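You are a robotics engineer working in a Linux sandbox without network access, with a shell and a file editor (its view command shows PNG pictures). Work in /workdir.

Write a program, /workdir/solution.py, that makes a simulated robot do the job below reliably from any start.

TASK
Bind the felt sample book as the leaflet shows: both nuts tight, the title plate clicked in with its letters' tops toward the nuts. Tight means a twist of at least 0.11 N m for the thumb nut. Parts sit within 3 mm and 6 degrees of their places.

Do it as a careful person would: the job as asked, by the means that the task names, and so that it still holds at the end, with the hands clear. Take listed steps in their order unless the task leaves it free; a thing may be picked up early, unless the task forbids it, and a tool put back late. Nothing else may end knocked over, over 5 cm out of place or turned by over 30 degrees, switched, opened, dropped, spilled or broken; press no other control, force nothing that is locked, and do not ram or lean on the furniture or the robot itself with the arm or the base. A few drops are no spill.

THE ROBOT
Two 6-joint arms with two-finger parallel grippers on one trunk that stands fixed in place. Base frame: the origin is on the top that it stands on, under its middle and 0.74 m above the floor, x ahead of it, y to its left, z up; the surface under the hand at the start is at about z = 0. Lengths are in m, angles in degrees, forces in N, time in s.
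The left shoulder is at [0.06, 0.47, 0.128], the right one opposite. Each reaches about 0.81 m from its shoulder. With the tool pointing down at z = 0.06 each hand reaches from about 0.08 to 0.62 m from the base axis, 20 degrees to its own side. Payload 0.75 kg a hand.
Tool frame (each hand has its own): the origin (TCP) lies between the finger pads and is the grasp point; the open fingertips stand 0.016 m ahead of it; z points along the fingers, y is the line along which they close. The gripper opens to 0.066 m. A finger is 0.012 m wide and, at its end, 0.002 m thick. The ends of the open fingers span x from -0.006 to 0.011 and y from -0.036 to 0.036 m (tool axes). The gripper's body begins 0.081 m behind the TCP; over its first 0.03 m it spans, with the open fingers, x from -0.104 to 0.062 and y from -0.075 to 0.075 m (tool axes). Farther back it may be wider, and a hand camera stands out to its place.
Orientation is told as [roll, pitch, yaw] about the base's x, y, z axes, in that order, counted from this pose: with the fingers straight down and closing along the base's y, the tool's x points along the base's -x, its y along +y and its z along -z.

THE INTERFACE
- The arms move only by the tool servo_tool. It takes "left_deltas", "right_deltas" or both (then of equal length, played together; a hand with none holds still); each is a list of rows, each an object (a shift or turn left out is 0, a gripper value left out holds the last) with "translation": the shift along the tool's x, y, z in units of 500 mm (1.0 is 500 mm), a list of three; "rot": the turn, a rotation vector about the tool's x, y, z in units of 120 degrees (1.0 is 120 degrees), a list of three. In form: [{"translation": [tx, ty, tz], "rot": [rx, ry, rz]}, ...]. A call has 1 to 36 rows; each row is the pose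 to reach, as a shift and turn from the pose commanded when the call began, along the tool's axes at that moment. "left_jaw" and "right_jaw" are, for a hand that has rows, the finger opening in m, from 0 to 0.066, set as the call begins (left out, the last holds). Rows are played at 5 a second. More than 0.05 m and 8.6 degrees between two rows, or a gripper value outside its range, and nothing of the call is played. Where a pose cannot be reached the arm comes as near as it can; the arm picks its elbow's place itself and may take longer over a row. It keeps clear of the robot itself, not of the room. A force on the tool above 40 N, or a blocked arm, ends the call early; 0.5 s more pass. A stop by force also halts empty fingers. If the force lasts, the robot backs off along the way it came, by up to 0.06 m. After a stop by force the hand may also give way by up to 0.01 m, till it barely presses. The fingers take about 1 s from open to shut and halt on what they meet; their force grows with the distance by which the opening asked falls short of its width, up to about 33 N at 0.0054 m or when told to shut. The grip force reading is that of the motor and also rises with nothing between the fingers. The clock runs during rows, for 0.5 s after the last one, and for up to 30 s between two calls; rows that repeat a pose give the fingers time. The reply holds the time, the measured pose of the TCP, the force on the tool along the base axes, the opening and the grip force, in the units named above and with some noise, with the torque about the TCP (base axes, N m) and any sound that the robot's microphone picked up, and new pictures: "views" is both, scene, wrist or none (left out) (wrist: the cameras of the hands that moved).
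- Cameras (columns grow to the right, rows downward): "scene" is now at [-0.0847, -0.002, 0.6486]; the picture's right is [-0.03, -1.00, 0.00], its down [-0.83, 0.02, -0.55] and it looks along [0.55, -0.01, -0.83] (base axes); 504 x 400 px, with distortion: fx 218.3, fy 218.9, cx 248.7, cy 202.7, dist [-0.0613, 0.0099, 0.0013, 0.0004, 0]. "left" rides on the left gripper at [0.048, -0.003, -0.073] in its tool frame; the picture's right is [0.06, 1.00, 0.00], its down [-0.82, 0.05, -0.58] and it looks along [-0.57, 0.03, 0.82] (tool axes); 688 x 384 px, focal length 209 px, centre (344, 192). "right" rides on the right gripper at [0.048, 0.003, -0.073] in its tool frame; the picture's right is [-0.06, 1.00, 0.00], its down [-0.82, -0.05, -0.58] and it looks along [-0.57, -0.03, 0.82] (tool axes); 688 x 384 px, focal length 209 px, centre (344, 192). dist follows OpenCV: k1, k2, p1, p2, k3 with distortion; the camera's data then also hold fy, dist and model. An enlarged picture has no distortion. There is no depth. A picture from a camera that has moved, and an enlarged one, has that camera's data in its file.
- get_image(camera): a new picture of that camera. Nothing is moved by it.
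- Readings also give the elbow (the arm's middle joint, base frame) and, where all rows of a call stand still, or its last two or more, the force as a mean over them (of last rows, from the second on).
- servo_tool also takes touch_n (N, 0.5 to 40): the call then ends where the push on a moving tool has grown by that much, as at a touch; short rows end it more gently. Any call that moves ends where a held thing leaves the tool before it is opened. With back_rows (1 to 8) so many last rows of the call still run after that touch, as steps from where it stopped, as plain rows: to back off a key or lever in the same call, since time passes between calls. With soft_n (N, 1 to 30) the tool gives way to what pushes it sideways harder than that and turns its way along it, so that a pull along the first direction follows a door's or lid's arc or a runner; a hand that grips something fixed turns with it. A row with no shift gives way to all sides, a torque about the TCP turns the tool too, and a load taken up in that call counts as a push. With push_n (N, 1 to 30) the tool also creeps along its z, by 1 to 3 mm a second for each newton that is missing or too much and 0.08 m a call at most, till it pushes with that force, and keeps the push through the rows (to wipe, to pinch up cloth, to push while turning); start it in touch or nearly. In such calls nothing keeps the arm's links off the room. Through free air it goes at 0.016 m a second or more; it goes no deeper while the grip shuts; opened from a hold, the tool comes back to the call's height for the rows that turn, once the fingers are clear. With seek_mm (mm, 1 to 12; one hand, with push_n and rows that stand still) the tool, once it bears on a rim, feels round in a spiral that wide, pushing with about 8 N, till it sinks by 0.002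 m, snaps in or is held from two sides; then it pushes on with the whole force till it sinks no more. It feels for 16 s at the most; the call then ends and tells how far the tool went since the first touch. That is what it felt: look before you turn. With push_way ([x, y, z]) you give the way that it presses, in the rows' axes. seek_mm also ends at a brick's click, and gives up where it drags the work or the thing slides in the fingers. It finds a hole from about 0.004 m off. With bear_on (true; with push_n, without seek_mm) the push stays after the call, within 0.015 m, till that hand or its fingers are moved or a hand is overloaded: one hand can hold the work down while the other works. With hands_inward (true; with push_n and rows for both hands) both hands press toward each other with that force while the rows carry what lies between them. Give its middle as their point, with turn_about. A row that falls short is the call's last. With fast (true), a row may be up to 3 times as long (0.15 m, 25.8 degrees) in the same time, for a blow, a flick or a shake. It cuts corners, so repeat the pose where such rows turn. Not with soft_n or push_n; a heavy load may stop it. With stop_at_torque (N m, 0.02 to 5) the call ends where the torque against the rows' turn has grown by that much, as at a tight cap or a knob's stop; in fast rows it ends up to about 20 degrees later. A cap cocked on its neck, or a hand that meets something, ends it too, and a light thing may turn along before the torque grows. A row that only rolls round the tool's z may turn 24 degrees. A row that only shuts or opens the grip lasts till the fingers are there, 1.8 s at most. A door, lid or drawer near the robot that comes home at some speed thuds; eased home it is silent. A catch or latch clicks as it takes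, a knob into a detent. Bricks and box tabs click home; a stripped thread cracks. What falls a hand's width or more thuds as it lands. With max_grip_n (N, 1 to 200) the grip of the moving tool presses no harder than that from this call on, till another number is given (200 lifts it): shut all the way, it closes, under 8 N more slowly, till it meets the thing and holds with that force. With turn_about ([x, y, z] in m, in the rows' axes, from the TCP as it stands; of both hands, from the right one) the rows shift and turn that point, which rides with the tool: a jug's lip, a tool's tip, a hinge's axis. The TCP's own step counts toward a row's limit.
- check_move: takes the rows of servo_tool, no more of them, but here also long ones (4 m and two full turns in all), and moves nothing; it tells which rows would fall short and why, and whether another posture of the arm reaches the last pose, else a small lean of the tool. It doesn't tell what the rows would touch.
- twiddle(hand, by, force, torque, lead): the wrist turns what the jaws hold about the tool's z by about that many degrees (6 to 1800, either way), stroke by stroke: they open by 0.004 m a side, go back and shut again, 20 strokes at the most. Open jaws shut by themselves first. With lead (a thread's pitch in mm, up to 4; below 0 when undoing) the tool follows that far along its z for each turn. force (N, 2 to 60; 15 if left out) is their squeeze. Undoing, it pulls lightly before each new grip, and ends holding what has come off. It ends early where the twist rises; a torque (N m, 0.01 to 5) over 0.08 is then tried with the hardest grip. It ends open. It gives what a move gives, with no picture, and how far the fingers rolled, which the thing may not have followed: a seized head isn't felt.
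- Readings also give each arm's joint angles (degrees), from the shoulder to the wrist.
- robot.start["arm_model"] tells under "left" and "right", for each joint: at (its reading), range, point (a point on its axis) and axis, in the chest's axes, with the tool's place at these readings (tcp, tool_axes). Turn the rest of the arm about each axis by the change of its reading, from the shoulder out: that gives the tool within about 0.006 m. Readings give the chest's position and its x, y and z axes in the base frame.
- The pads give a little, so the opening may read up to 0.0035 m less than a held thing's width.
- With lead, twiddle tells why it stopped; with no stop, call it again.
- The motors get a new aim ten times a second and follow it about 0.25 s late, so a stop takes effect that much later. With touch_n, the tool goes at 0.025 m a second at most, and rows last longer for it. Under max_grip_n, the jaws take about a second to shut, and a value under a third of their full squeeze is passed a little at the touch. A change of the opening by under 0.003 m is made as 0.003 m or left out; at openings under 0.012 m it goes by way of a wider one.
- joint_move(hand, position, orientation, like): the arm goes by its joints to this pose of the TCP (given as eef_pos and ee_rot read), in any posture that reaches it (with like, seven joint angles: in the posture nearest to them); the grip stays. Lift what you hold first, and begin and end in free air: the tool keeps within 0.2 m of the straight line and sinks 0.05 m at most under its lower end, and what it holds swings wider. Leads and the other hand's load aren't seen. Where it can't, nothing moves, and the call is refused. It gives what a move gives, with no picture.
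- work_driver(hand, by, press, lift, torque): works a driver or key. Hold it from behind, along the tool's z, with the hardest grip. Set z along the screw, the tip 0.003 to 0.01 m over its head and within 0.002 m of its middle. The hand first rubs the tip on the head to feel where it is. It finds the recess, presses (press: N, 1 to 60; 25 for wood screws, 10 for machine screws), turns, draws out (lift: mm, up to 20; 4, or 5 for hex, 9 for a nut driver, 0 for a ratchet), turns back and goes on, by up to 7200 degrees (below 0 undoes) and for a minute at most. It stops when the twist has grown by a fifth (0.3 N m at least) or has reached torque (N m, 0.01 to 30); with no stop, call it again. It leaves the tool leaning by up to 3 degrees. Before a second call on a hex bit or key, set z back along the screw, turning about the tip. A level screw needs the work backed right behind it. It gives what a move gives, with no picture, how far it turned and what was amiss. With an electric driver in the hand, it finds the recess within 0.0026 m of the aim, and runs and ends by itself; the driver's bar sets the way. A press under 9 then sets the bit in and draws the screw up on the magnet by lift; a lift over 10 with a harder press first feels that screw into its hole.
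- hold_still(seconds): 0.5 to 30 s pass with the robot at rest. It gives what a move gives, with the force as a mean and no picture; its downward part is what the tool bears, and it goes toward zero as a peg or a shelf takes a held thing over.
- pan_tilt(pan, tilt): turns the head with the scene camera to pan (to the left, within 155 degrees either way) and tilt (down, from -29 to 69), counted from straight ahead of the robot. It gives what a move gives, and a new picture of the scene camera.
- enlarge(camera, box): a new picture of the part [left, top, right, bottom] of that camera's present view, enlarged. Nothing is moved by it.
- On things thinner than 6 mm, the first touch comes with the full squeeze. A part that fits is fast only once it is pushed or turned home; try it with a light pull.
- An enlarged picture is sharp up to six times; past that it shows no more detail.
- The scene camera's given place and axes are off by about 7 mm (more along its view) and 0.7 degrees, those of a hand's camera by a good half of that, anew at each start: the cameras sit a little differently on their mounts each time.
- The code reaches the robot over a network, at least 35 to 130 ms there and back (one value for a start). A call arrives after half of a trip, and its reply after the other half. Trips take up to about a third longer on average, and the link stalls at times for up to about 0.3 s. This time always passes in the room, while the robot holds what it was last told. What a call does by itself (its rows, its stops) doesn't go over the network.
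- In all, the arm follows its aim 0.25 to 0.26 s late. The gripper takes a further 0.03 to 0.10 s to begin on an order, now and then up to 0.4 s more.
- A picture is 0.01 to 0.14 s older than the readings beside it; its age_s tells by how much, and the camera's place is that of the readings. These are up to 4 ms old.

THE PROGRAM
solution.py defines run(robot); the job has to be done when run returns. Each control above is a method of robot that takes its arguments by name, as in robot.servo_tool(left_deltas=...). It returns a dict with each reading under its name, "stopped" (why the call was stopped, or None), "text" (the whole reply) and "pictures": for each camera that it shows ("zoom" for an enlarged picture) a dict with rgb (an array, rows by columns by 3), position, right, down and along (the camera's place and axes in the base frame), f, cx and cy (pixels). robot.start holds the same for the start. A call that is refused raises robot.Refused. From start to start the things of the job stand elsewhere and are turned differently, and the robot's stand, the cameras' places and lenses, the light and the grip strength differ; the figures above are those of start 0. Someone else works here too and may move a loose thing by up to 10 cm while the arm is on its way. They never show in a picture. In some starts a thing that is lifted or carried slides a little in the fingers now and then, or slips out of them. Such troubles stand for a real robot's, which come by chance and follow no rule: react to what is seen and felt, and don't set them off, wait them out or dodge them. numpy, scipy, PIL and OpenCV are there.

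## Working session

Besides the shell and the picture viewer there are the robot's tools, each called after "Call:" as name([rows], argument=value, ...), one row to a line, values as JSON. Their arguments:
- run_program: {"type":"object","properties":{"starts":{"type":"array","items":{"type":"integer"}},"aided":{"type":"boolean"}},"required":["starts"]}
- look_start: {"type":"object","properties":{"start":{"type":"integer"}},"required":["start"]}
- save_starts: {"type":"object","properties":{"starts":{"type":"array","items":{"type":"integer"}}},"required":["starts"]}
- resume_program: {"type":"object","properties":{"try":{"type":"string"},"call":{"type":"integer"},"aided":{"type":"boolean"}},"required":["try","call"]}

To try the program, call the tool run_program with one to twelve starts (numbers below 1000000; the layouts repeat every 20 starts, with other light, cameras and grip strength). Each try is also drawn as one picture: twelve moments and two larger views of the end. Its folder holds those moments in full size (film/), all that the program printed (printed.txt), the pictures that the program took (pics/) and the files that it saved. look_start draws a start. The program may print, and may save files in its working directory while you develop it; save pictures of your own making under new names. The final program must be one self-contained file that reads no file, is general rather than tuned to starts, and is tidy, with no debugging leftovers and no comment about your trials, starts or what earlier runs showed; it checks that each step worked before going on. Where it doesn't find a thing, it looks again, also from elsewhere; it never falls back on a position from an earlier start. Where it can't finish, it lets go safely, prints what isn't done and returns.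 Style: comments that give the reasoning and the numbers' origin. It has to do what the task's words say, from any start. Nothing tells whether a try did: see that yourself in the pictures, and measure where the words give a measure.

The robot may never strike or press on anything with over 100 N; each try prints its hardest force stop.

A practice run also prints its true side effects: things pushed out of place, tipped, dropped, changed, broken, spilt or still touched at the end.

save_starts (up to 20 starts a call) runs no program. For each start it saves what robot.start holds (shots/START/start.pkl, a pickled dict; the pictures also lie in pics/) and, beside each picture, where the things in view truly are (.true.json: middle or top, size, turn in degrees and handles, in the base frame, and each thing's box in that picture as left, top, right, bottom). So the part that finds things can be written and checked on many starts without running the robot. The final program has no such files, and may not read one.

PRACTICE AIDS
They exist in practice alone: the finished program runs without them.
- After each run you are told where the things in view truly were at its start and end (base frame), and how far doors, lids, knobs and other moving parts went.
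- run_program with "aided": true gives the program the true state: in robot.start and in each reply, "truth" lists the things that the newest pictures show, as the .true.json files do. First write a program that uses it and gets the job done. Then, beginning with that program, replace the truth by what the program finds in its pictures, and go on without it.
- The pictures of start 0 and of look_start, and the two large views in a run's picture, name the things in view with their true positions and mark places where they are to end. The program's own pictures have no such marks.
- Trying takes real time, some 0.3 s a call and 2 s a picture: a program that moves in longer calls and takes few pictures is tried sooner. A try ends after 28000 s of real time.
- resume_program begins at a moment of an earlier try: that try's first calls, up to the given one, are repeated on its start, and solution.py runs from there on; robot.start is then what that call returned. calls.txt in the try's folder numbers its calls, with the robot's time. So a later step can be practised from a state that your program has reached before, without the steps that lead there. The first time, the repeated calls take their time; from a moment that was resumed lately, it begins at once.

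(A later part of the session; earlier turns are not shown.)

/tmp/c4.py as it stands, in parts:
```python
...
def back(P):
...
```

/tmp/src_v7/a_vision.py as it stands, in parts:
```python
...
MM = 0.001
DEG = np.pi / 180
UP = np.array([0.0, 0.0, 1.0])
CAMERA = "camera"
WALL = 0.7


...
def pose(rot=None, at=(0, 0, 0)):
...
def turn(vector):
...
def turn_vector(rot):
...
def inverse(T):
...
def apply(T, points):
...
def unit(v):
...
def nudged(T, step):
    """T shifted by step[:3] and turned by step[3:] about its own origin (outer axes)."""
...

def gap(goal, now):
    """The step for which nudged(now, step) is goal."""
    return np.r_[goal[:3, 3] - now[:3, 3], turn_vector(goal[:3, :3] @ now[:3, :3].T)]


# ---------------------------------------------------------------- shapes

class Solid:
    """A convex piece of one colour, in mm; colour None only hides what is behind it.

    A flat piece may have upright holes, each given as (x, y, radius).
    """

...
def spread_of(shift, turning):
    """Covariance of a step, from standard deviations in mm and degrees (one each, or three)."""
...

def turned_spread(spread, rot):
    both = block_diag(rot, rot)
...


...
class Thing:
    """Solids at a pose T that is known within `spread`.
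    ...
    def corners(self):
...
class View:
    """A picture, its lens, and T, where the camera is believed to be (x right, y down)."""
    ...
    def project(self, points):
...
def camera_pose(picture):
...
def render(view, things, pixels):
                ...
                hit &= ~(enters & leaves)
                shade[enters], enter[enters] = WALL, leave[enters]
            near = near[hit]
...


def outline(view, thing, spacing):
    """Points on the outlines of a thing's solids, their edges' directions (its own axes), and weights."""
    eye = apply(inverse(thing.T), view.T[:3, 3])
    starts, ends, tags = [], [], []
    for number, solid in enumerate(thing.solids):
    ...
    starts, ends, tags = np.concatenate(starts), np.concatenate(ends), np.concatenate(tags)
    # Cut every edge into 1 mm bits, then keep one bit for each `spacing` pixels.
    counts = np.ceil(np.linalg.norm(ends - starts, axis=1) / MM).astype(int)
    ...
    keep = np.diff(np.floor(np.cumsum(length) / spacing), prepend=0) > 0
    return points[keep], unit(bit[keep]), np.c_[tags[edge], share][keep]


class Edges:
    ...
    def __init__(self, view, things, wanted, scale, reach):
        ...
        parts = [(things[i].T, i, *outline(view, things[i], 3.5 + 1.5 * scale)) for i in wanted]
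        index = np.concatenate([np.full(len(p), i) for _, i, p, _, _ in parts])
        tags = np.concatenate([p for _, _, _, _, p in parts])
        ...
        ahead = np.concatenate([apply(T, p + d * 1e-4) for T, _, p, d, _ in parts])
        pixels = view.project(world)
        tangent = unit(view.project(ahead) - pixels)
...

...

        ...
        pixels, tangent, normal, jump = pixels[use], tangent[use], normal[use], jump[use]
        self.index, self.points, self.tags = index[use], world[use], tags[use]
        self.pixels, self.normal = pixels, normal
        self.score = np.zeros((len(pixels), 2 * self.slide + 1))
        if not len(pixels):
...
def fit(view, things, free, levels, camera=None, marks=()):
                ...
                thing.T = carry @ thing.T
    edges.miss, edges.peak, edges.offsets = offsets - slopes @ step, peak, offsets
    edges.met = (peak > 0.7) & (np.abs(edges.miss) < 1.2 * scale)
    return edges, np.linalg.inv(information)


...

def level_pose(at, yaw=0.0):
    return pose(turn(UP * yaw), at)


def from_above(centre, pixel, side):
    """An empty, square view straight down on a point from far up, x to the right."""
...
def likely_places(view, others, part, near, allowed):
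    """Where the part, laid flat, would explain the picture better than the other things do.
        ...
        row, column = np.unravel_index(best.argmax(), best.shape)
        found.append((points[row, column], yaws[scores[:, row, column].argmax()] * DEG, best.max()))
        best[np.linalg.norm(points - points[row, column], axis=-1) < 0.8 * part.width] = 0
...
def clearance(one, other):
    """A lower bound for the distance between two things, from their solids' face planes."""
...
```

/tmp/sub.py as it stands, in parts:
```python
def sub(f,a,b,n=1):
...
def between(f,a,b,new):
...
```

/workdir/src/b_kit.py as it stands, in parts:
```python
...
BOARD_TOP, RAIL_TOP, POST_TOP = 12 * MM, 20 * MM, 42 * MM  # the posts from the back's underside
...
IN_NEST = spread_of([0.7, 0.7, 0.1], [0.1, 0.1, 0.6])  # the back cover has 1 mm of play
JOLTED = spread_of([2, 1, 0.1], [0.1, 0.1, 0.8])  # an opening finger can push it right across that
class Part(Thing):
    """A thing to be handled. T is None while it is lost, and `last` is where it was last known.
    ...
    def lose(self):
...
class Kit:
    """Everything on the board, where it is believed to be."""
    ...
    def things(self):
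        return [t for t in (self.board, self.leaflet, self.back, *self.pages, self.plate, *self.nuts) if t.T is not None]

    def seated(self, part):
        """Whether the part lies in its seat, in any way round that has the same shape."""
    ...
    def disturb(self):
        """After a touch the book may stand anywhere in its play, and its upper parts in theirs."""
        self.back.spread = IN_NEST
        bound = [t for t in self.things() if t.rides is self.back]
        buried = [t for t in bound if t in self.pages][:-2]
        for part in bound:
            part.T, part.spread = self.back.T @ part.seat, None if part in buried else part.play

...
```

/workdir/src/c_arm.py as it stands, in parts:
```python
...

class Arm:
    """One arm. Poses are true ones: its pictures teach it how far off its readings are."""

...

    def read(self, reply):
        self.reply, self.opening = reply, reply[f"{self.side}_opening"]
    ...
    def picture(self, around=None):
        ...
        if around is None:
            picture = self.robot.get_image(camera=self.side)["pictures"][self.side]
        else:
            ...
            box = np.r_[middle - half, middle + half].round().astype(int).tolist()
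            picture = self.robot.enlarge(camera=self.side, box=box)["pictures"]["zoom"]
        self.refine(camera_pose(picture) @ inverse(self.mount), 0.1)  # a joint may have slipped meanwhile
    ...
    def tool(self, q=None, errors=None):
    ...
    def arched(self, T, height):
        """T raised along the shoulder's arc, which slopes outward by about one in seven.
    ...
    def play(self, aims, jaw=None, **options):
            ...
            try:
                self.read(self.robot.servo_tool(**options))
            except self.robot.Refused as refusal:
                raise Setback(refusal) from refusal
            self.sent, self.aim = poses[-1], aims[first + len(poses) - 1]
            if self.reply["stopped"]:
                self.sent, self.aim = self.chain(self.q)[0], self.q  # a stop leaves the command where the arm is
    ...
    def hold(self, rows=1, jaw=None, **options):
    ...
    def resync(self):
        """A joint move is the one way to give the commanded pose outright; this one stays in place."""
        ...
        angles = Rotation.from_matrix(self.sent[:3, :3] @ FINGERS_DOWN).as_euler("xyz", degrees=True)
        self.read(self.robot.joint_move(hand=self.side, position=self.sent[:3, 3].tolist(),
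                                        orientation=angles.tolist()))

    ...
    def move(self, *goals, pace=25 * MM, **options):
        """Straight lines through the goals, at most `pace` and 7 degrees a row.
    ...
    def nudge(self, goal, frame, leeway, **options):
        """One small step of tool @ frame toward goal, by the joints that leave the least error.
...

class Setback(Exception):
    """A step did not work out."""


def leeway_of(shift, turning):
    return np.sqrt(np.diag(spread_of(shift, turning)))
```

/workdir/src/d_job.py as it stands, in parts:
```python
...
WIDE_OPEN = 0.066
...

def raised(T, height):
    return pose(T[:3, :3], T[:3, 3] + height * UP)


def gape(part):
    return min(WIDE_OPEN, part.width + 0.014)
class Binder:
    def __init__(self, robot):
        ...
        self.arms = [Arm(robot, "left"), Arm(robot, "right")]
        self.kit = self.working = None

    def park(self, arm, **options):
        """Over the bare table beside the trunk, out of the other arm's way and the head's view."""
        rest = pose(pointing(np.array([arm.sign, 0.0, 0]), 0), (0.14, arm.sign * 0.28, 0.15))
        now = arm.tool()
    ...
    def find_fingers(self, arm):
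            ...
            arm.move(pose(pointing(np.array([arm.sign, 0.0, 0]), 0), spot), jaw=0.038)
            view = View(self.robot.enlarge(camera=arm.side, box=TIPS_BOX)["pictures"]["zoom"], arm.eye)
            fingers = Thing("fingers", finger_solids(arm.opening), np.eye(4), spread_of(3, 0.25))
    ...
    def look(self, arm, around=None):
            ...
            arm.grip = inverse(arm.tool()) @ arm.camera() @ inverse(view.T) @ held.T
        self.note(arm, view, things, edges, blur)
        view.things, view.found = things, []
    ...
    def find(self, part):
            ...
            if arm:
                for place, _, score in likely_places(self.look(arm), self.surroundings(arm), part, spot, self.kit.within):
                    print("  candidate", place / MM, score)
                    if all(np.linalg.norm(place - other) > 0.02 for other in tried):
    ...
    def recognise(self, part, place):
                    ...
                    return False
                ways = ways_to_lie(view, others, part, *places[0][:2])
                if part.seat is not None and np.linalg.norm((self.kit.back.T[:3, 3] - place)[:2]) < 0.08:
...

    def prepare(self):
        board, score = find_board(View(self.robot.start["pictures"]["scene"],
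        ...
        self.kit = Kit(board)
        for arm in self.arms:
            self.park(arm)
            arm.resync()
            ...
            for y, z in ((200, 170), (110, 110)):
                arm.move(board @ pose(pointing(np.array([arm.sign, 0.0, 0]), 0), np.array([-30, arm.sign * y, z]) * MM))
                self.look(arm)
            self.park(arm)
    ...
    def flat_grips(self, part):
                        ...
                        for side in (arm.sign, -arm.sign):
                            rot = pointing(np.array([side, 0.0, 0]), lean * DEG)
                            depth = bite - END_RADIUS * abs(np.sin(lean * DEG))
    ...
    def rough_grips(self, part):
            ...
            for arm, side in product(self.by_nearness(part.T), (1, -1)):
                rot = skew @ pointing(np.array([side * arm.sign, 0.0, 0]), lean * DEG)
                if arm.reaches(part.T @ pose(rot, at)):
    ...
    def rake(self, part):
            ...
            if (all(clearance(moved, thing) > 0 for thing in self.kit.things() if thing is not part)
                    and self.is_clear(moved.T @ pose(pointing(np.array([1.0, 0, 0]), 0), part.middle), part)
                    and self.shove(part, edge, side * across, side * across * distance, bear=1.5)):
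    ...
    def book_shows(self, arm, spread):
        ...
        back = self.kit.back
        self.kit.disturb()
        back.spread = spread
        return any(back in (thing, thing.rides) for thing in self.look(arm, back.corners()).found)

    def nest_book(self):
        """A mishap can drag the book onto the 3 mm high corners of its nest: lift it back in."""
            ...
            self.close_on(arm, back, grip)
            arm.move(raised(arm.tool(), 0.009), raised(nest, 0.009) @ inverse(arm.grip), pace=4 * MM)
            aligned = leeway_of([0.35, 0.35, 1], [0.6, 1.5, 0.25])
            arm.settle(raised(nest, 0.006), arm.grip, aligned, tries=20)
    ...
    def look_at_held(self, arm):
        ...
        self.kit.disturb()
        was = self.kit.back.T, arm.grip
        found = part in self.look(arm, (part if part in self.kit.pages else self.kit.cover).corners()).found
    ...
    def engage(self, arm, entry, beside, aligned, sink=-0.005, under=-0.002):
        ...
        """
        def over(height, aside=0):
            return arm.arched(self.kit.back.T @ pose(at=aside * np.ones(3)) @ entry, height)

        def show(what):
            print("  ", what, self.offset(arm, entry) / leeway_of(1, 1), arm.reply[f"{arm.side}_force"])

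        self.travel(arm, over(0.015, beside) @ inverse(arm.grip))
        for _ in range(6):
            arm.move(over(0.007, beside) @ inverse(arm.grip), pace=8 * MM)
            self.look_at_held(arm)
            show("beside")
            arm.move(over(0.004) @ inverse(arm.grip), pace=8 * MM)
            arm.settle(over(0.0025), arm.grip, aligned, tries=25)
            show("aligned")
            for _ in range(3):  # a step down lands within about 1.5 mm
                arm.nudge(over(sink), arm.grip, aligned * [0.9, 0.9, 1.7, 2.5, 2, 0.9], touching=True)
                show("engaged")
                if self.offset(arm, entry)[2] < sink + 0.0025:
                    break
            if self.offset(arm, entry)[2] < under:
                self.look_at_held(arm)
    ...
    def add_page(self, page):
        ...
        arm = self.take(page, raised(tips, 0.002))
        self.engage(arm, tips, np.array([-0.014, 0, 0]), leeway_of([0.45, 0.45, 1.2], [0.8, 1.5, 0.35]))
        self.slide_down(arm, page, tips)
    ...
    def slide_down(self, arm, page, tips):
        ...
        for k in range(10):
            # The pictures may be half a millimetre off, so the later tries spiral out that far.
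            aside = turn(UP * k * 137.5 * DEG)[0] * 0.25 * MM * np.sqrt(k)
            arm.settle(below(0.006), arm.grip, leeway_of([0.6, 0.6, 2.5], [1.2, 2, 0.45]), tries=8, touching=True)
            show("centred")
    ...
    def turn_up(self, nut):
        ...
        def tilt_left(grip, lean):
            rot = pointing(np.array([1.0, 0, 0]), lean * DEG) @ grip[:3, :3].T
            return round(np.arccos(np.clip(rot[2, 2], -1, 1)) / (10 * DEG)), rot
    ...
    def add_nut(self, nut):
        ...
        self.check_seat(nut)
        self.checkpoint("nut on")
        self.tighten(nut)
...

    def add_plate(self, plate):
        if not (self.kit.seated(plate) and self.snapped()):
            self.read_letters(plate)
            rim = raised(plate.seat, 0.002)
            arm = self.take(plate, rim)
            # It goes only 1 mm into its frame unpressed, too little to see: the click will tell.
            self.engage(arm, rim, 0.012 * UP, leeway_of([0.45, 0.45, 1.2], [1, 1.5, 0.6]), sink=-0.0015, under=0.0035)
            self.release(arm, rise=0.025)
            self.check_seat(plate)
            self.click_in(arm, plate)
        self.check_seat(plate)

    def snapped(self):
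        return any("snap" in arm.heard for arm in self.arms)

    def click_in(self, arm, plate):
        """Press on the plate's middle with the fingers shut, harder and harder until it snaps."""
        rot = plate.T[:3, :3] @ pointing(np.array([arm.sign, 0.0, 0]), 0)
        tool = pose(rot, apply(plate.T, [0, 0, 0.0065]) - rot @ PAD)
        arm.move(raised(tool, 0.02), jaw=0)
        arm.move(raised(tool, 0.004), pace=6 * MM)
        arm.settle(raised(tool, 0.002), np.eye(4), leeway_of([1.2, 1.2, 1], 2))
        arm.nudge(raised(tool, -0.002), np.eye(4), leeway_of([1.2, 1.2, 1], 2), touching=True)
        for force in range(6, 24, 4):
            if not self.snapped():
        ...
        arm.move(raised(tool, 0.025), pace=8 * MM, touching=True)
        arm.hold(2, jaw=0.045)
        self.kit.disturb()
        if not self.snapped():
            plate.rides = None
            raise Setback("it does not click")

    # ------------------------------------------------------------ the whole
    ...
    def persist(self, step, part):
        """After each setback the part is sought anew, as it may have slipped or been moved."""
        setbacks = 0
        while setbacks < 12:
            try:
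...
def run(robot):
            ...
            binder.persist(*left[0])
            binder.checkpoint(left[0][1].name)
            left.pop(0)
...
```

```bash
cd /workdir && cp -r src /tmp/src_v8 && python - <<'E'
exec(open('/tmp/sub.py').read())
# ---- vision: drop development leftovers
between('a','    starts, ends, tags = [], [], []','    # Cut every edge','''    starts, ends = [], []
    for solid in thing.solids:
        facing = solid.planes[:, :3] @ eye + solid.planes[:, 3] > 0
        edges = solid.edges[facing[solid.edges[:, 2]] != facing[solid.edges[:, 3]]]
        starts.append(solid.corners[edges[:, 0]])
        ends.append(solid.corners[edges[:, 1]])
    starts, ends = np.concatenate(starts), np.concatenate(ends)
''')
sub('a','"""Points on the outlines of a thing\'s solids, their edges\' directions (its own axes), and weights."""','"""Points on the outlines of a thing\'s solids and their edges\' directions, in its own axes."""')
sub('a','    return points[keep], unit(bit[keep]), np.c_[tags[edge], share][keep]','    return points[keep], unit(bit[keep])')
between('a','        index = np.concatenate([np.full(len(p), i)','        pixels = view.project(world)','''        index = np.concatenate([np.full(len(points), i) for _, i, points, _ in parts])
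        world = np.concatenate([apply(T, points) for T, _, points, _ in parts])
        ahead = np.concatenate([apply(T, points + along * 1e-4) for T, _, points, along in parts])
''')
sub('a','''        self.index, self.points, self.tags = index[use], world[use], tags[use]
        self.pixels, self.normal = pixels, normal
''','''        self.index, self.points, self.normal = index[use], world[use], normal
        self.pixels = pixels  #D
''')
sub('a','''    edges.miss, edges.peak, edges.offsets = offsets - slopes @ step, peak, offsets
    edges.met = (peak > 0.7) & (np.abs(edges.miss) < 1.2 * scale)
''','''    edges.miss, edges.peak, edges.offsets = offsets - slopes @ step, peak, offsets  #D
    edges.met = (peak > 0.7) & (np.abs(offsets - slopes @ step) < 1.2 * scale)
''')
sub('a','.argmax()] * DEG, best.max()))','.argmax()] * DEG))')
sub('a','WALL = 0.7\n','')
sub('a','''                shade[enters], enter[enters] = WALL, leave[enters]''','''                shade[enters], enter[enters] = 0.7, leave[enters]  # the hole's wall''')
sub('a','''def gap(goal, now):
    """The step for which nudged(now, step) is goal."""
    return np.r_[goal[:3, 3] - now[:3, 3], turn_vector(goal[:3, :3] @ now[:3, :3].T)]
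''','''def gap(goal, now):
    """The step for which nudged(now, step) is goal."""
    return np.r_[goal[:3, 3] - now[:3, 3], turn_vector(goal[:3, :3] @ now[:3, :3].T)]


def level_pose(at, yaw):
    return pose(turn(UP * yaw), at)


def raised(T, height):
    return pose(T[:3, :3], T[:3, 3] + height * UP)
''')
sub('a','''def level_pose(at, yaw=0.0):
    return pose(turn(UP * yaw), at)


def from_above''','''def from_above''')
sub('d','''def raised(T, height):
    return pose(T[:3, :3], T[:3, 3] + height * UP)


''','')
sub('a','''def turned_spread(''','''def leeway_of(shift, turning):
    return np.sqrt(np.diag(spread_of(shift, turning)))


def turned_spread(''')
sub('c','''

class Setback(Exception):
    """A step did not work out."""


def leeway_of(shift, turning):
    return np.sqrt(np.diag(spread_of(shift, turning)))
''','')
sub('c','''class Arm:
    """One arm.''','''class Setback(Exception):
    """A step did not work out."""


class Arm:
    """One arm.''')
# ---- refusals become setbacks in one place
sub('c','''    def read(self, reply):''','''    def ask(self, control, **arguments):
        try:
            return control(**arguments)
        except self.robot.Refused as refusal:
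            raise Setback(refusal) from refusal

    def read(self, reply):''')
sub('c','self.robot.get_image(camera=self.side)','self.ask(self.robot.get_image, camera=self.side)')
sub('c','self.robot.enlarge(camera=self.side, box=box)','self.ask(self.robot.enlarge, camera=self.side, box=box)')
sub('c','''            try:
                self.read(self.robot.servo_tool(**options))
            except self.robot.Refused as refusal:
                raise Setback(refusal) from refusal
''','''            self.read(self.ask(self.robot.servo_tool, **options))
''')
sub('c','''        self.read(self.robot.joint_move(hand=self.side, position=self.sent[:3, 3].tolist(),
                                        orientation=angles.tolist()))''','''        self.read(self.ask(self.robot.joint_move, hand=self.side, position=self.sent[:3, 3].tolist(),
                           orientation=angles.tolist()))''')
# ---- kit: the book as one part
sub('b','''        return [t for t in (self.board, self.leaflet, self.back, *self.pages, self.plate, *self.nuts) if t.T is not None]
''','''        things = (self.board, self.leaflet, self.back, *self.pages, self.plate, *self.nuts)
        return [t for t in things if t.T is not None and (t.rides is not self.back or self.back.T is not None)]

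    def bound(self):
        return [t for t in self.things() if t.rides is self.back]

    def book(self):
        """The back cover and what is bound to it as one part, with its middle on its top."""
        solids = [Solid(apply(part.seat, solid.corners) / MM, solid.colour, len(solid.edges) and part.spread is not None)
                  for part in self.bound() for solid in part.solids]
        height = sum(part.rise for part in self.bound() if part in self.pages) + self.back.rise
        return Part("book", self.back.solids + solids, self.back.T, (-18, 0, height / MM), 56, 0)
''')
sub('b','''        bound = [t for t in self.things() if t.rides is self.back]
        buried = [t for t in bound if t in self.pages][:-2]
        for part in bound:
''','''        buried = [t for t in self.bound() if t in self.pages][:-2]
        for part in self.bound():
''')
# ---- job
sub('d','for place, _, score in likely_places(','for place, _ in likely_places(')
sub('d','print("  candidate", place / MM, score)','print("  candidate", place / MM)')
sub('d','*places[0][:2])','*places[0])')
sub('d','''def gape(part):''','''def spiral(k):
    """The k-th offset of a search that spreads evenly from its middle, by the golden angle."""
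    return turn(UP * k * 137.5 * DEG)[0] * np.sqrt(k)


def gape(part):''')
sub('d','''        self.kit = self.working = None
''','''        self.kit = self.working = None
        self.book_checked = False
''')
between('d','    def prepare(self):','        for arm in self.arms:\n            self.find_fingers(arm)','''    def find_kit(self):
        """The head looks for the board as it stands, then past the parked arms, then to either side."""
        for pan in (None, 0, 25, -25):
            reply = self.robot.start if pan is None else self.robot.pan_tilt(pan=pan, tilt=56)
            picture = reply["pictures"]["scene"]
            board, agreement = find_board(View(picture, camera_pose(picture)))
            print("board", board[:3, 3], turn_vector(board[:3, :3]) / DEG, agreement)
            if agreement > 0.4:  # the head's small pictures wash the hues out to about 0.65
                return Kit(board)
        raise Setback("the board is nowhere to be seen")

    def prepare(self):
        """Find the kit, and let each arm learn its errors from two pictures of it."""
        for arm in self.arms:
            self.park(arm)
            arm.resync()
        self.kit = self.find_kit()
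''')
sub('d','''                arm.move(board @ pose(pointing(np.array([arm.sign, 0.0, 0]), 0), np.array([-30, arm.sign * y, z]) * MM))
''','''                arm.move(self.kit.board.T @ pose(crosswise(arm.sign), np.array([-30, arm.sign * y, z]) * MM))
''')
sub('d','''def spiral(k):''','''def crosswise(side, lean=0):
    """The same for fingers that close along x, with the camera toward +y (side 1) or -y (side -1)."""
    return pointing(np.array([side, 0.0, 0]), lean * DEG)


def spiral(k):''')
sub('d','pointing(np.array([arm.sign, 0.0, 0]), 0)','crosswise(arm.sign)',0)
sub('d','pointing(np.array([side, 0.0, 0]), lean * DEG)','crosswise(side, lean)')
sub('d','pointing(np.array([side * arm.sign, 0.0, 0]), lean * DEG)','crosswise(side * arm.sign, lean)')
sub('d','pointing(np.array([1.0, 0, 0]), 0)','crosswise(1)')
sub('d','pointing(np.array([1.0, 0, 0]), lean * DEG)','crosswise(1, lean)')
between('d','    def nest_book(self):','            self.kit.disturb()\n            plan = self.choose(back','''    def find_book(self):
        """Look for the book all over the board. If it shows nowhere, a fallen page hides it where it was."""
        book = self.kit.book()
        was = book.T
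        for part in (book, self.kit.back):
            part.lose()
        with suppress(Setback):
            self.find(book)
        self.kit.back.T = was if book.T is None else book.T

    def nest_book(self):
        """A mishap can drag the book onto the 3 mm high corners of its nest or beyond: lift it back in."""
        back, self.book_checked = self.kit.back, True
        nest = back.home @ pose(at=-back.middle)
        for _ in range(6):
            arm, back.T = self.hover(back.home[:3, 3], 0.09), nest
            if self.book_shows(arm, IN_NEST):
                return
            shows = [self.book_shows(arm, spread_of([doubt, doubt, 1], [1, 2, 0.7 * doubt])) for doubt in (7, 2)]
            if shows[-1]:
                back.T = level_pose([*back.T[:2, 3], BOARD_TOP], np.arctan2(back.T[1, 0], back.T[0, 0]))
            else:
                back.T = nest
                self.find_book()
            print("  nest", shows, gap(back.T, nest) / leeway_of(1, 1))
''')
sub('d','''            arm.move(raised(arm.tool(), 0.009), raised(nest, 0.009) @ inverse(arm.grip), pace=4 * MM)
''','''            above = nest @ inverse(arm.grip)
            arm.move(raised(arm.tool(), 0.02), raised(above, 0.02), raised(above, 0.009), pace=4 * MM)
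''')
between('d','        self.travel(arm, over(0.015, beside) @ inverse(arm.grip))','                show("engaged")','''        self.travel(arm, over(0.015, beside) @ inverse(arm.grip))
        if not (self.book_checked or self.book_shows(arm, IN_NEST) or self.book_shows(arm, JOLTED)):
            raise Setback("the book is not where it was")
        for k in range(6):
            aside = 0.6 * MM * spiral(k)  # the pictures may be a millimetre off
            arm.move(over(0.007, beside) @ inverse(arm.grip), pace=8 * MM)
            self.look_at_held(arm)
            show("beside")
            arm.move(over(0.004, aside) @ inverse(arm.grip), pace=8 * MM)
            arm.settle(over(0.0025, aside), arm.grip, aligned, tries=25)
            show("aligned")
            for _ in range(3):  # a step down lands within about 1.5 mm
                arm.nudge(over(sink, aside), arm.grip, aligned * [0.9, 0.9, 1.7, 2.5, 2, 0.9], touching=True)
''')
sub('d','''        def over(height, aside=0):
            return arm.arched(self.kit.back.T @ pose(at=aside * np.ones(3)) @ entry, height)
''','''        def over(height, aside):
            return arm.arched(self.kit.back.T @ pose(at=aside) @ entry, height)
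''')
sub('d','''        self.engage(arm, tips, np.array([-0.014, 0, 0]), leeway_of([0.45, 0.45, 1.2], [0.8, 1.5, 0.35]))''',
'''        beside = np.array([-0.01 - page.width / 4, 0, 0])  # a wider page hides more of the book's spine
        self.engage(arm, tips, beside, leeway_of([0.45, 0.45, 1.2], [0.8, 1.5, 0.35]))''')
sub('d','''            # The pictures may be half a millimetre off, so the later tries spiral out that far.
            aside = turn(UP * k * 137.5 * DEG)[0] * 0.25 * MM * np.sqrt(k)
''','''            aside = 0.25 * MM * spiral(k)  # this close, the pictures may be half a millimetre off
''')
between('d','    def add_plate(self, plate):','    def snapped(self):','''    def add_plate(self, plate):
        if self.kit.seated(plate) and self.snapped():
            return self.check_seat(plate)
        self.read_letters(plate)
        rim = raised(plate.seat, 0.002)
        arm = self.take(plate, rim)
        grip = inverse(arm.grip)
        for k in range(4):
            if k:  # it rests on the frame's rim, near enough to its seat to be taken up there
                plate.T = raised(plate.T, 0.001)
                self.close_on(arm, plate, grip)
            # It goes only 1 mm into its frame unpressed, too little to see: the click will tell.
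            self.engage(arm, rim, 0.012 * UP, leeway_of([0.45, 0.45, 1.2], [1, 1.5, 0.6]), sink=-0.0015, under=0.0035)
            self.release(arm, rise=0.025)
            self.check_seat(plate)
            self.click_in(arm, plate)
            self.check_seat(plate)
            if self.snapped():
                return
            print("  no click")
        plate.rides = None
        raise Setback("it does not click")

''')
sub('d','''        arm.hold(2, jaw=0.045)
        self.kit.disturb()
        if not self.snapped():
            plate.rides = None
            raise Setback("it does not click")
''','''        arm.hold(2, jaw=gape(plate))
''')
sub('d','''        setbacks = 0
        while''','''        setbacks, self.book_checked = 0, False
        while''')
sub('d','''view = View(self.robot.enlarge(camera=arm.side, box=TIPS_BOX)["pictures"]["zoom"], arm.eye)''','''view = View(arm.ask(self.robot.enlarge, camera=arm.side, box=TIPS_BOX)["pictures"]["zoom"], arm.eye)''')
# ---- mark the debugging lines
import re
f='/workdir/src/d_job.py'; L=open(f).read().split('\n'); out=[]
for i,l in enumerate(L):
    s=l.strip()
    dbg=(re.match(r'print\(f?"( |fingers|board|==)',s) or s.startswith(('show(','def show(','self.note(','self.checkpoint(','binder.checkpoint(','was = self.kit.back.T, arm.grip')))
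    if s=='' and i>1 and L[i-2].strip().startswith('def show('): l='#D'
    out.append(l+'  #D' if dbg else l)
open(f,'w').write('\n'.join(out))
E
cat > build.sh <<'E'
#!/bin/bash
cd /workdir
if [ "$1" = final ]; then
  cat src/a_vision.py src/b_kit.py src/c_arm.py src/d_job.py | grep -v '#D$' > solution.py
else
  cat src/a_vision.py src/b_kit.py src/c_arm.py src/d_job.py tools/tail.py $1 > solution.py
fi
python -m py_compile solution.py
E
./build.sh final && grep -n "print\|show(\|checkpoint\|note" solution.py; python -m pyflakes solution.py 2>&1 | head; awk 'length>120{print FILENAME": "FNR": "length}' solution.py
```

```text
503:    footprint = view.project(place + np.array([(x, y, 0) for x in xs for y in ys]) @ turn(UP * yaw).T)
504:    behind = view.T[2, 3] + view.rays(footprint)[:, 2] * render(view, others, footprint)[1]
1100:            print("fingers", edges.met.mean(), (inverse(fingers.T) @ arm.eye)[:3, 3] / MM)
1132:        self.note(arm, view, things, edges, blur)
1181:                    print("  candidate", place / MM)
1205:            print("  ways", [(int(w), int(np.arccos(T[2, 2]) / DEG)) for w, T, _ in ways[:8]], ways[0][1][:3, 3] / MM)
1218:            print("board", board[:3, 3], turn_vector(board[:3, :3]) / DEG, agreement)
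1317:        print("  shut", arm.opening, inverse(part.T) @ arm.tool()[:, 3] / MM)
1350:            print("  lay out", slope / DEG, arm.side, (part.T @ grip)[2, :3], (goal @ grip)[2, :3], goal[:3, 3] / MM)
1382:                print("  shoved", part.name, tilt, lean, point / MM, way / MM, gap(arm.tool(), end)[:3] / MM, arm.reply[f"{arm.side}_force"])
1404:            print("  nest", shows, (back.corners() - apply(nest, back.shape()))[:8:2].ravel() / MM)
1440:        print("   back moved", gap(self.kit.back.T, was[0]) / leeway_of(1, 1), "grip", gap(arm.grip, was[1]) / leeway_of(1, 1))
1456:        def show(what):
1457:            print("  ", what, self.offset(arm, entry) / leeway_of(1, 1), arm.reply[f"{arm.side}_force"])
1463:            show("beside")
1466:            show("aligned")
1469:                show("engaged")
1474:                show("seen")
1480:                show("bitten")
1495:        print("  lies", part in view.found, f"{share:.2f}", off / leeway_of(1, 1))
1529:                    show("ledge" if enough == past else "down")
1532:        def show(what):
1533:            print("  ", what, self.offset(arm, tips) / leeway_of(1, 1), arm.reply[f"{arm.side}_force"])
1541:            show("centred")
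1585:        self.checkpoint("nut on")
1635:        print("   friction", np.array(friction), arm.errors[MOUNT] / leeway_of(1, 1))
1648:                print("   dry", miss / MM)
1663:                print(f"   stroke nut {(nut.seat[2, 3] - POST_TOP) / MM:.1f} miss", miss / MM, "went", gap(arm.tool(), start)[:3] / MM, arm.opening, np.array(twists[1:]))
1686:        print("  ink", ink.mean(), ink[-8:].mean() / ink[:8].mean())
1718:                print("  press", force, gap(arm.tool(), tool) / leeway_of(1, 1), arm.reply[f"{arm.side}_force"], arm.reply.get("heard"))
1757:                print(f"{part.name}: {setback}")
1770:            print("==", left[0][1].name)
1772:            binder.checkpoint(left[0][1].name)
1774:        print("The book is bound.")
1776:        print(f"Stopped: {setback}. Not done:", ", ".join(part.name for _, part in left) or "the whole book")
python3.13: No module named pyflakes
solution.py: 704: 121
solution.py: 1175: 124
solution.py: 1382: 141
solution.py: 1440: 127
solution.py: 1570: 121
solution.py: 1663: 170
solution.py: 1718: 136Traceback (most recent call last):
  File "<stdin>", line 158, in <module>
  File "<string>", line 3, in sub
AssertionError: ('/workdir/src/d_job.py', 'pointing(np.array([side, 0.0, 0]), lean * DEG)', 2)
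```

```bash
cd /workdir && python - <<'E'
exec(open('/tmp/sub.py').read())
sub('d','rot = pointing(np.array([side, 0.0, 0]), lean * DEG)','rot = crosswise(side, lean)')
sub('d','pointing(np.array([side * arm.sign, 0.0, 0]), lean * DEG)','crosswise(side * arm.sign, lean)')
sub('d','pointing(np.array([1.0, 0, 0]), 0)','crosswise(1)')
sub('d','pointing(np.array([1.0, 0, 0]), lean * DEG)','crosswise(1, lean)')
between('d','    def nest_book(self):','            self.kit.disturb()\n            plan = self.choose(back','''    def find_book(self):
        """Look for the book all over the board. If it shows nowhere, a fallen page hides it where it was."""
        book = self.kit.book()
        was = book.T
        for part in (book, self.kit.back):
            part.lose()
        with suppress(Setback):
            self.find(book)
        self.kit.back.T = was if book.T is None else book.T

    def nest_book(self):
        """A mishap can drag the book onto the 3 mm high corners of its nest or beyond: lift it back in."""
        back, self.book_checked = self.kit.back, True
        nest = back.home @ pose(at=-back.middle)
        for _ in range(6):
            arm, back.T = self.hover(back.home[:3, 3], 0.09), nest
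            if self.book_shows(arm, IN_NEST):
                return
            shows = [self.book_shows(arm, spread_of([doubt, doubt, 1], [1, 2, 0.7 * doubt])) for doubt in (7, 2)]
            if shows[-1]:
                back.T = level_pose([*back.T[:2, 3], BOARD_TOP], np.arctan2(back.T[1, 0], back.T[0, 0]))
            else:
                back.T = nest
                self.find_book()
            print("  nest", shows, gap(back.T, nest) / leeway_of(1, 1))
''')
sub('d','''            arm.move(raised(arm.tool(), 0.009), raised(nest, 0.009) @ inverse(arm.grip), pace=4 * MM)
''','''            above = nest @ inverse(arm.grip)
            arm.move(raised(arm.tool(), 0.02), raised(above, 0.02), raised(above, 0.009), pace=4 * MM)
''')
between('d','        self.travel(arm, over(0.015, beside) @ inverse(arm.grip))','                show("engaged")','''        self.travel(arm, over(0.015, beside) @ inverse(arm.grip))
        if not (self.book_checked or self.book_shows(arm, IN_NEST) or self.book_shows(arm, JOLTED)):
            raise Setback("the book is not where it was")
        for k in range(6):
            aside = 0.6 * MM * spiral(k)  # the pictures may be a millimetre off
            arm.move(over(0.007, beside) @ inverse(arm.grip), pace=8 * MM)
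            self.look_at_held(arm)
            show("beside")
            arm.move(over(0.004, aside) @ inverse(arm.grip), pace=8 * MM)
            arm.settle(over(0.0025, aside), arm.grip, aligned, tries=25)
            show("aligned")
            for _ in range(3):  # a step down lands within about 1.5 mm
                arm.nudge(over(sink, aside), arm.grip, aligned * [0.9, 0.9, 1.7, 2.5, 2, 0.9], touching=True)
''')
sub('d','''        def over(height, aside=0):
            return arm.arched(self.kit.back.T @ pose(at=aside * np.ones(3)) @ entry, height)
''','''        def over(height, aside):
            return arm.arched(self.kit.back.T @ pose(at=aside) @ entry, height)
''')
sub('d','''        self.engage(arm, tips, np.array([-0.014, 0, 0]), leeway_of([0.45, 0.45, 1.2], [0.8, 1.5, 0.35]))''',
'''        beside = np.array([-0.01 - page.width / 4, 0, 0])  # a wider page hides more of the book's spine
        self.engage(arm, tips, beside, leeway_of([0.45, 0.45, 1.2], [0.8, 1.5, 0.35]))''')
sub('d','''            # The pictures may be half a millimetre off, so the later tries spiral out that far.
            aside = turn(UP * k * 137.5 * DEG)[0] * 0.25 * MM * np.sqrt(k)
''','''            aside = 0.25 * MM * spiral(k)  # this close, the pictures may be half a millimetre off
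''')
between('d','    def add_plate(self, plate):','    def snapped(self):','''    def add_plate(self, plate):
        if self.kit.seated(plate) and self.snapped():
            return self.check_seat(plate)
        self.read_letters(plate)
        rim = raised(plate.seat, 0.002)
        arm = self.take(plate, rim)
        grip = inverse(arm.grip)
        for k in range(4):
            if k:  # it rests on the frame's rim, near enough to its seat to be taken up there
                plate.T = raised(plate.T, 0.001)
                self.close_on(arm, plate, grip)
            # It goes only 1 mm into its frame unpressed, too little to see: the click will tell.
            self.engage(arm, rim, 0.012 * UP, leeway_of([0.45, 0.45, 1.2], [1, 1.5, 0.6]), sink=-0.0015, under=0.0035)
            self.release(arm, rise=0.025)
            self.check_seat(plate)
            self.click_in(arm, plate)
            self.check_seat(plate)
            if self.snapped():
                return
            print("  no click")
        plate.rides = None
        raise Setback("it does not click")

''')
sub('d','''        arm.hold(2, jaw=0.045)
        self.kit.disturb()
        if not self.snapped():
            plate.rides = None
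            raise Setback("it does not click")
''','''        arm.hold(2, jaw=gape(plate))
''')
sub('d','''        setbacks = 0
        while''','''        setbacks, self.book_checked = 0, False
        while''')
sub('d','''view = View(self.robot.enlarge(camera=arm.side, box=TIPS_BOX)["pictures"]["zoom"], arm.eye)''','''view = View(arm.ask(self.robot.enlarge, camera=arm.side, box=TIPS_BOX)["pictures"]["zoom"], arm.eye)''')
# ---- mark the debugging lines
import re
f='/workdir/src/d_job.py'; L=open(f).read().split('\n'); out=[]
for i,l in enumerate(L):
    s=l.strip()
    dbg=(re.match(r'print\(f?"( |fingers|board|==)',s) or s.startswith(('show(','def show(','self.note(','self.checkpoint(','binder.checkpoint(','was = self.kit.back.T, arm.grip')))
    if s=='' and i>1 and L[i-2].strip().startswith('def show('): l='#D'
    out.append(l+'  #D' if dbg else l)
open(f,'w').write('\n'.join(out))
E
./build.sh final && grep -n "print(\|show(\|checkpoint\|note" solution.py; awk 'length>120{print FILENAME": "FNR": "length}' solution.py; grep -n "crosswise" solution.py
```

```text
1748:                print(f"{part.name}: {setback}")
1763:        print("The book is bound.")
1765:        print(f"Stopped: {setback}. Not done:", ", ".join(part.name for _, part in left) or "the whole book")
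solution.py: 704: 121
solution.py: 1173: 124
solution.py: 1561: 121
1061:def crosswise(side, lean=0):
1084:        rest = pose(crosswise(arm.sign), (0.14, arm.sign * 0.28, 0.15))
1094:            arm.move(pose(crosswise(arm.sign), spot), jaw=0.038)
1227:                arm.move(self.kit.board.T @ pose(crosswise(arm.sign), np.array([-30, arm.sign * y, z]) * MM))
1250:                            rot = crosswise(side, lean)
1266:                rot = skew @ crosswise(side * arm.sign, lean)
1357:                    and self.is_clear(moved.T @ pose(crosswise(1), part.middle), part)
1557:            rot = crosswise(1, lean) @ grip[:3, :3].T
1705:        rot = plate.T[:3, :3] @ crosswise(arm.sign)
```

```bash
cd /workdir && cat > tools/movebook.py <<'E'
def _run(robot):
    R = np.random.default_rng(int(robot.start["pictures"]["scene"]["rgb"].sum()))
    b = Binder(robot); b.prepare()
    n = int(R.choice([0, 0, 1, 2, 3]))
    for p in b.kit.pages[:n]:
        print("==", p.name); b.persist(b.add_page, p)
    back = b.kit.back; nest = back.home @ pose(at=-back.middle)
    for _ in range(50):
        step = np.r_[R.uniform(-30, 66) * MM, R.uniform(-40, 40) * MM, 0.003, 0, 0, R.uniform(-20, 20) * DEG]
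        there = nudged(nest, step)
        moved = Thing("x", back.solids, there)
        if np.linalg.norm(step[:2]) > 0.025 and all(clearance(moved, t) > -1e-4 for t in b.kit.things() if back not in (t, t.rides)):
            plan = b.choose(back, b.flat_grips(back), lambda arm, grip: [there])
            if plan: break
    arm, grip, _ = plan
    b.travel(arm, raised(back.T @ grip, 0.045), jaw=WIDE_OPEN); b.book_shows(arm, IN_NEST)
    b.close_on(arm, back, grip)
    above = there @ inverse(arm.grip)
    arm.move(raised(arm.tool(), 0.02), raised(above, 0.02), raised(above, 0.001), pace=4 * MM)
    b.release(arm)
    print("SABOTAGE after", n, step / leeway_of(1, 1))
    back.T = nest; b.kit.disturb()
    for p in b.kit.pages[n:n + 2]:
        print("==", p.name); b.persist(b.add_page, p)
    b.park(b.working)
E
./build.sh tools/movebook.py
```

```text
(no output)
```

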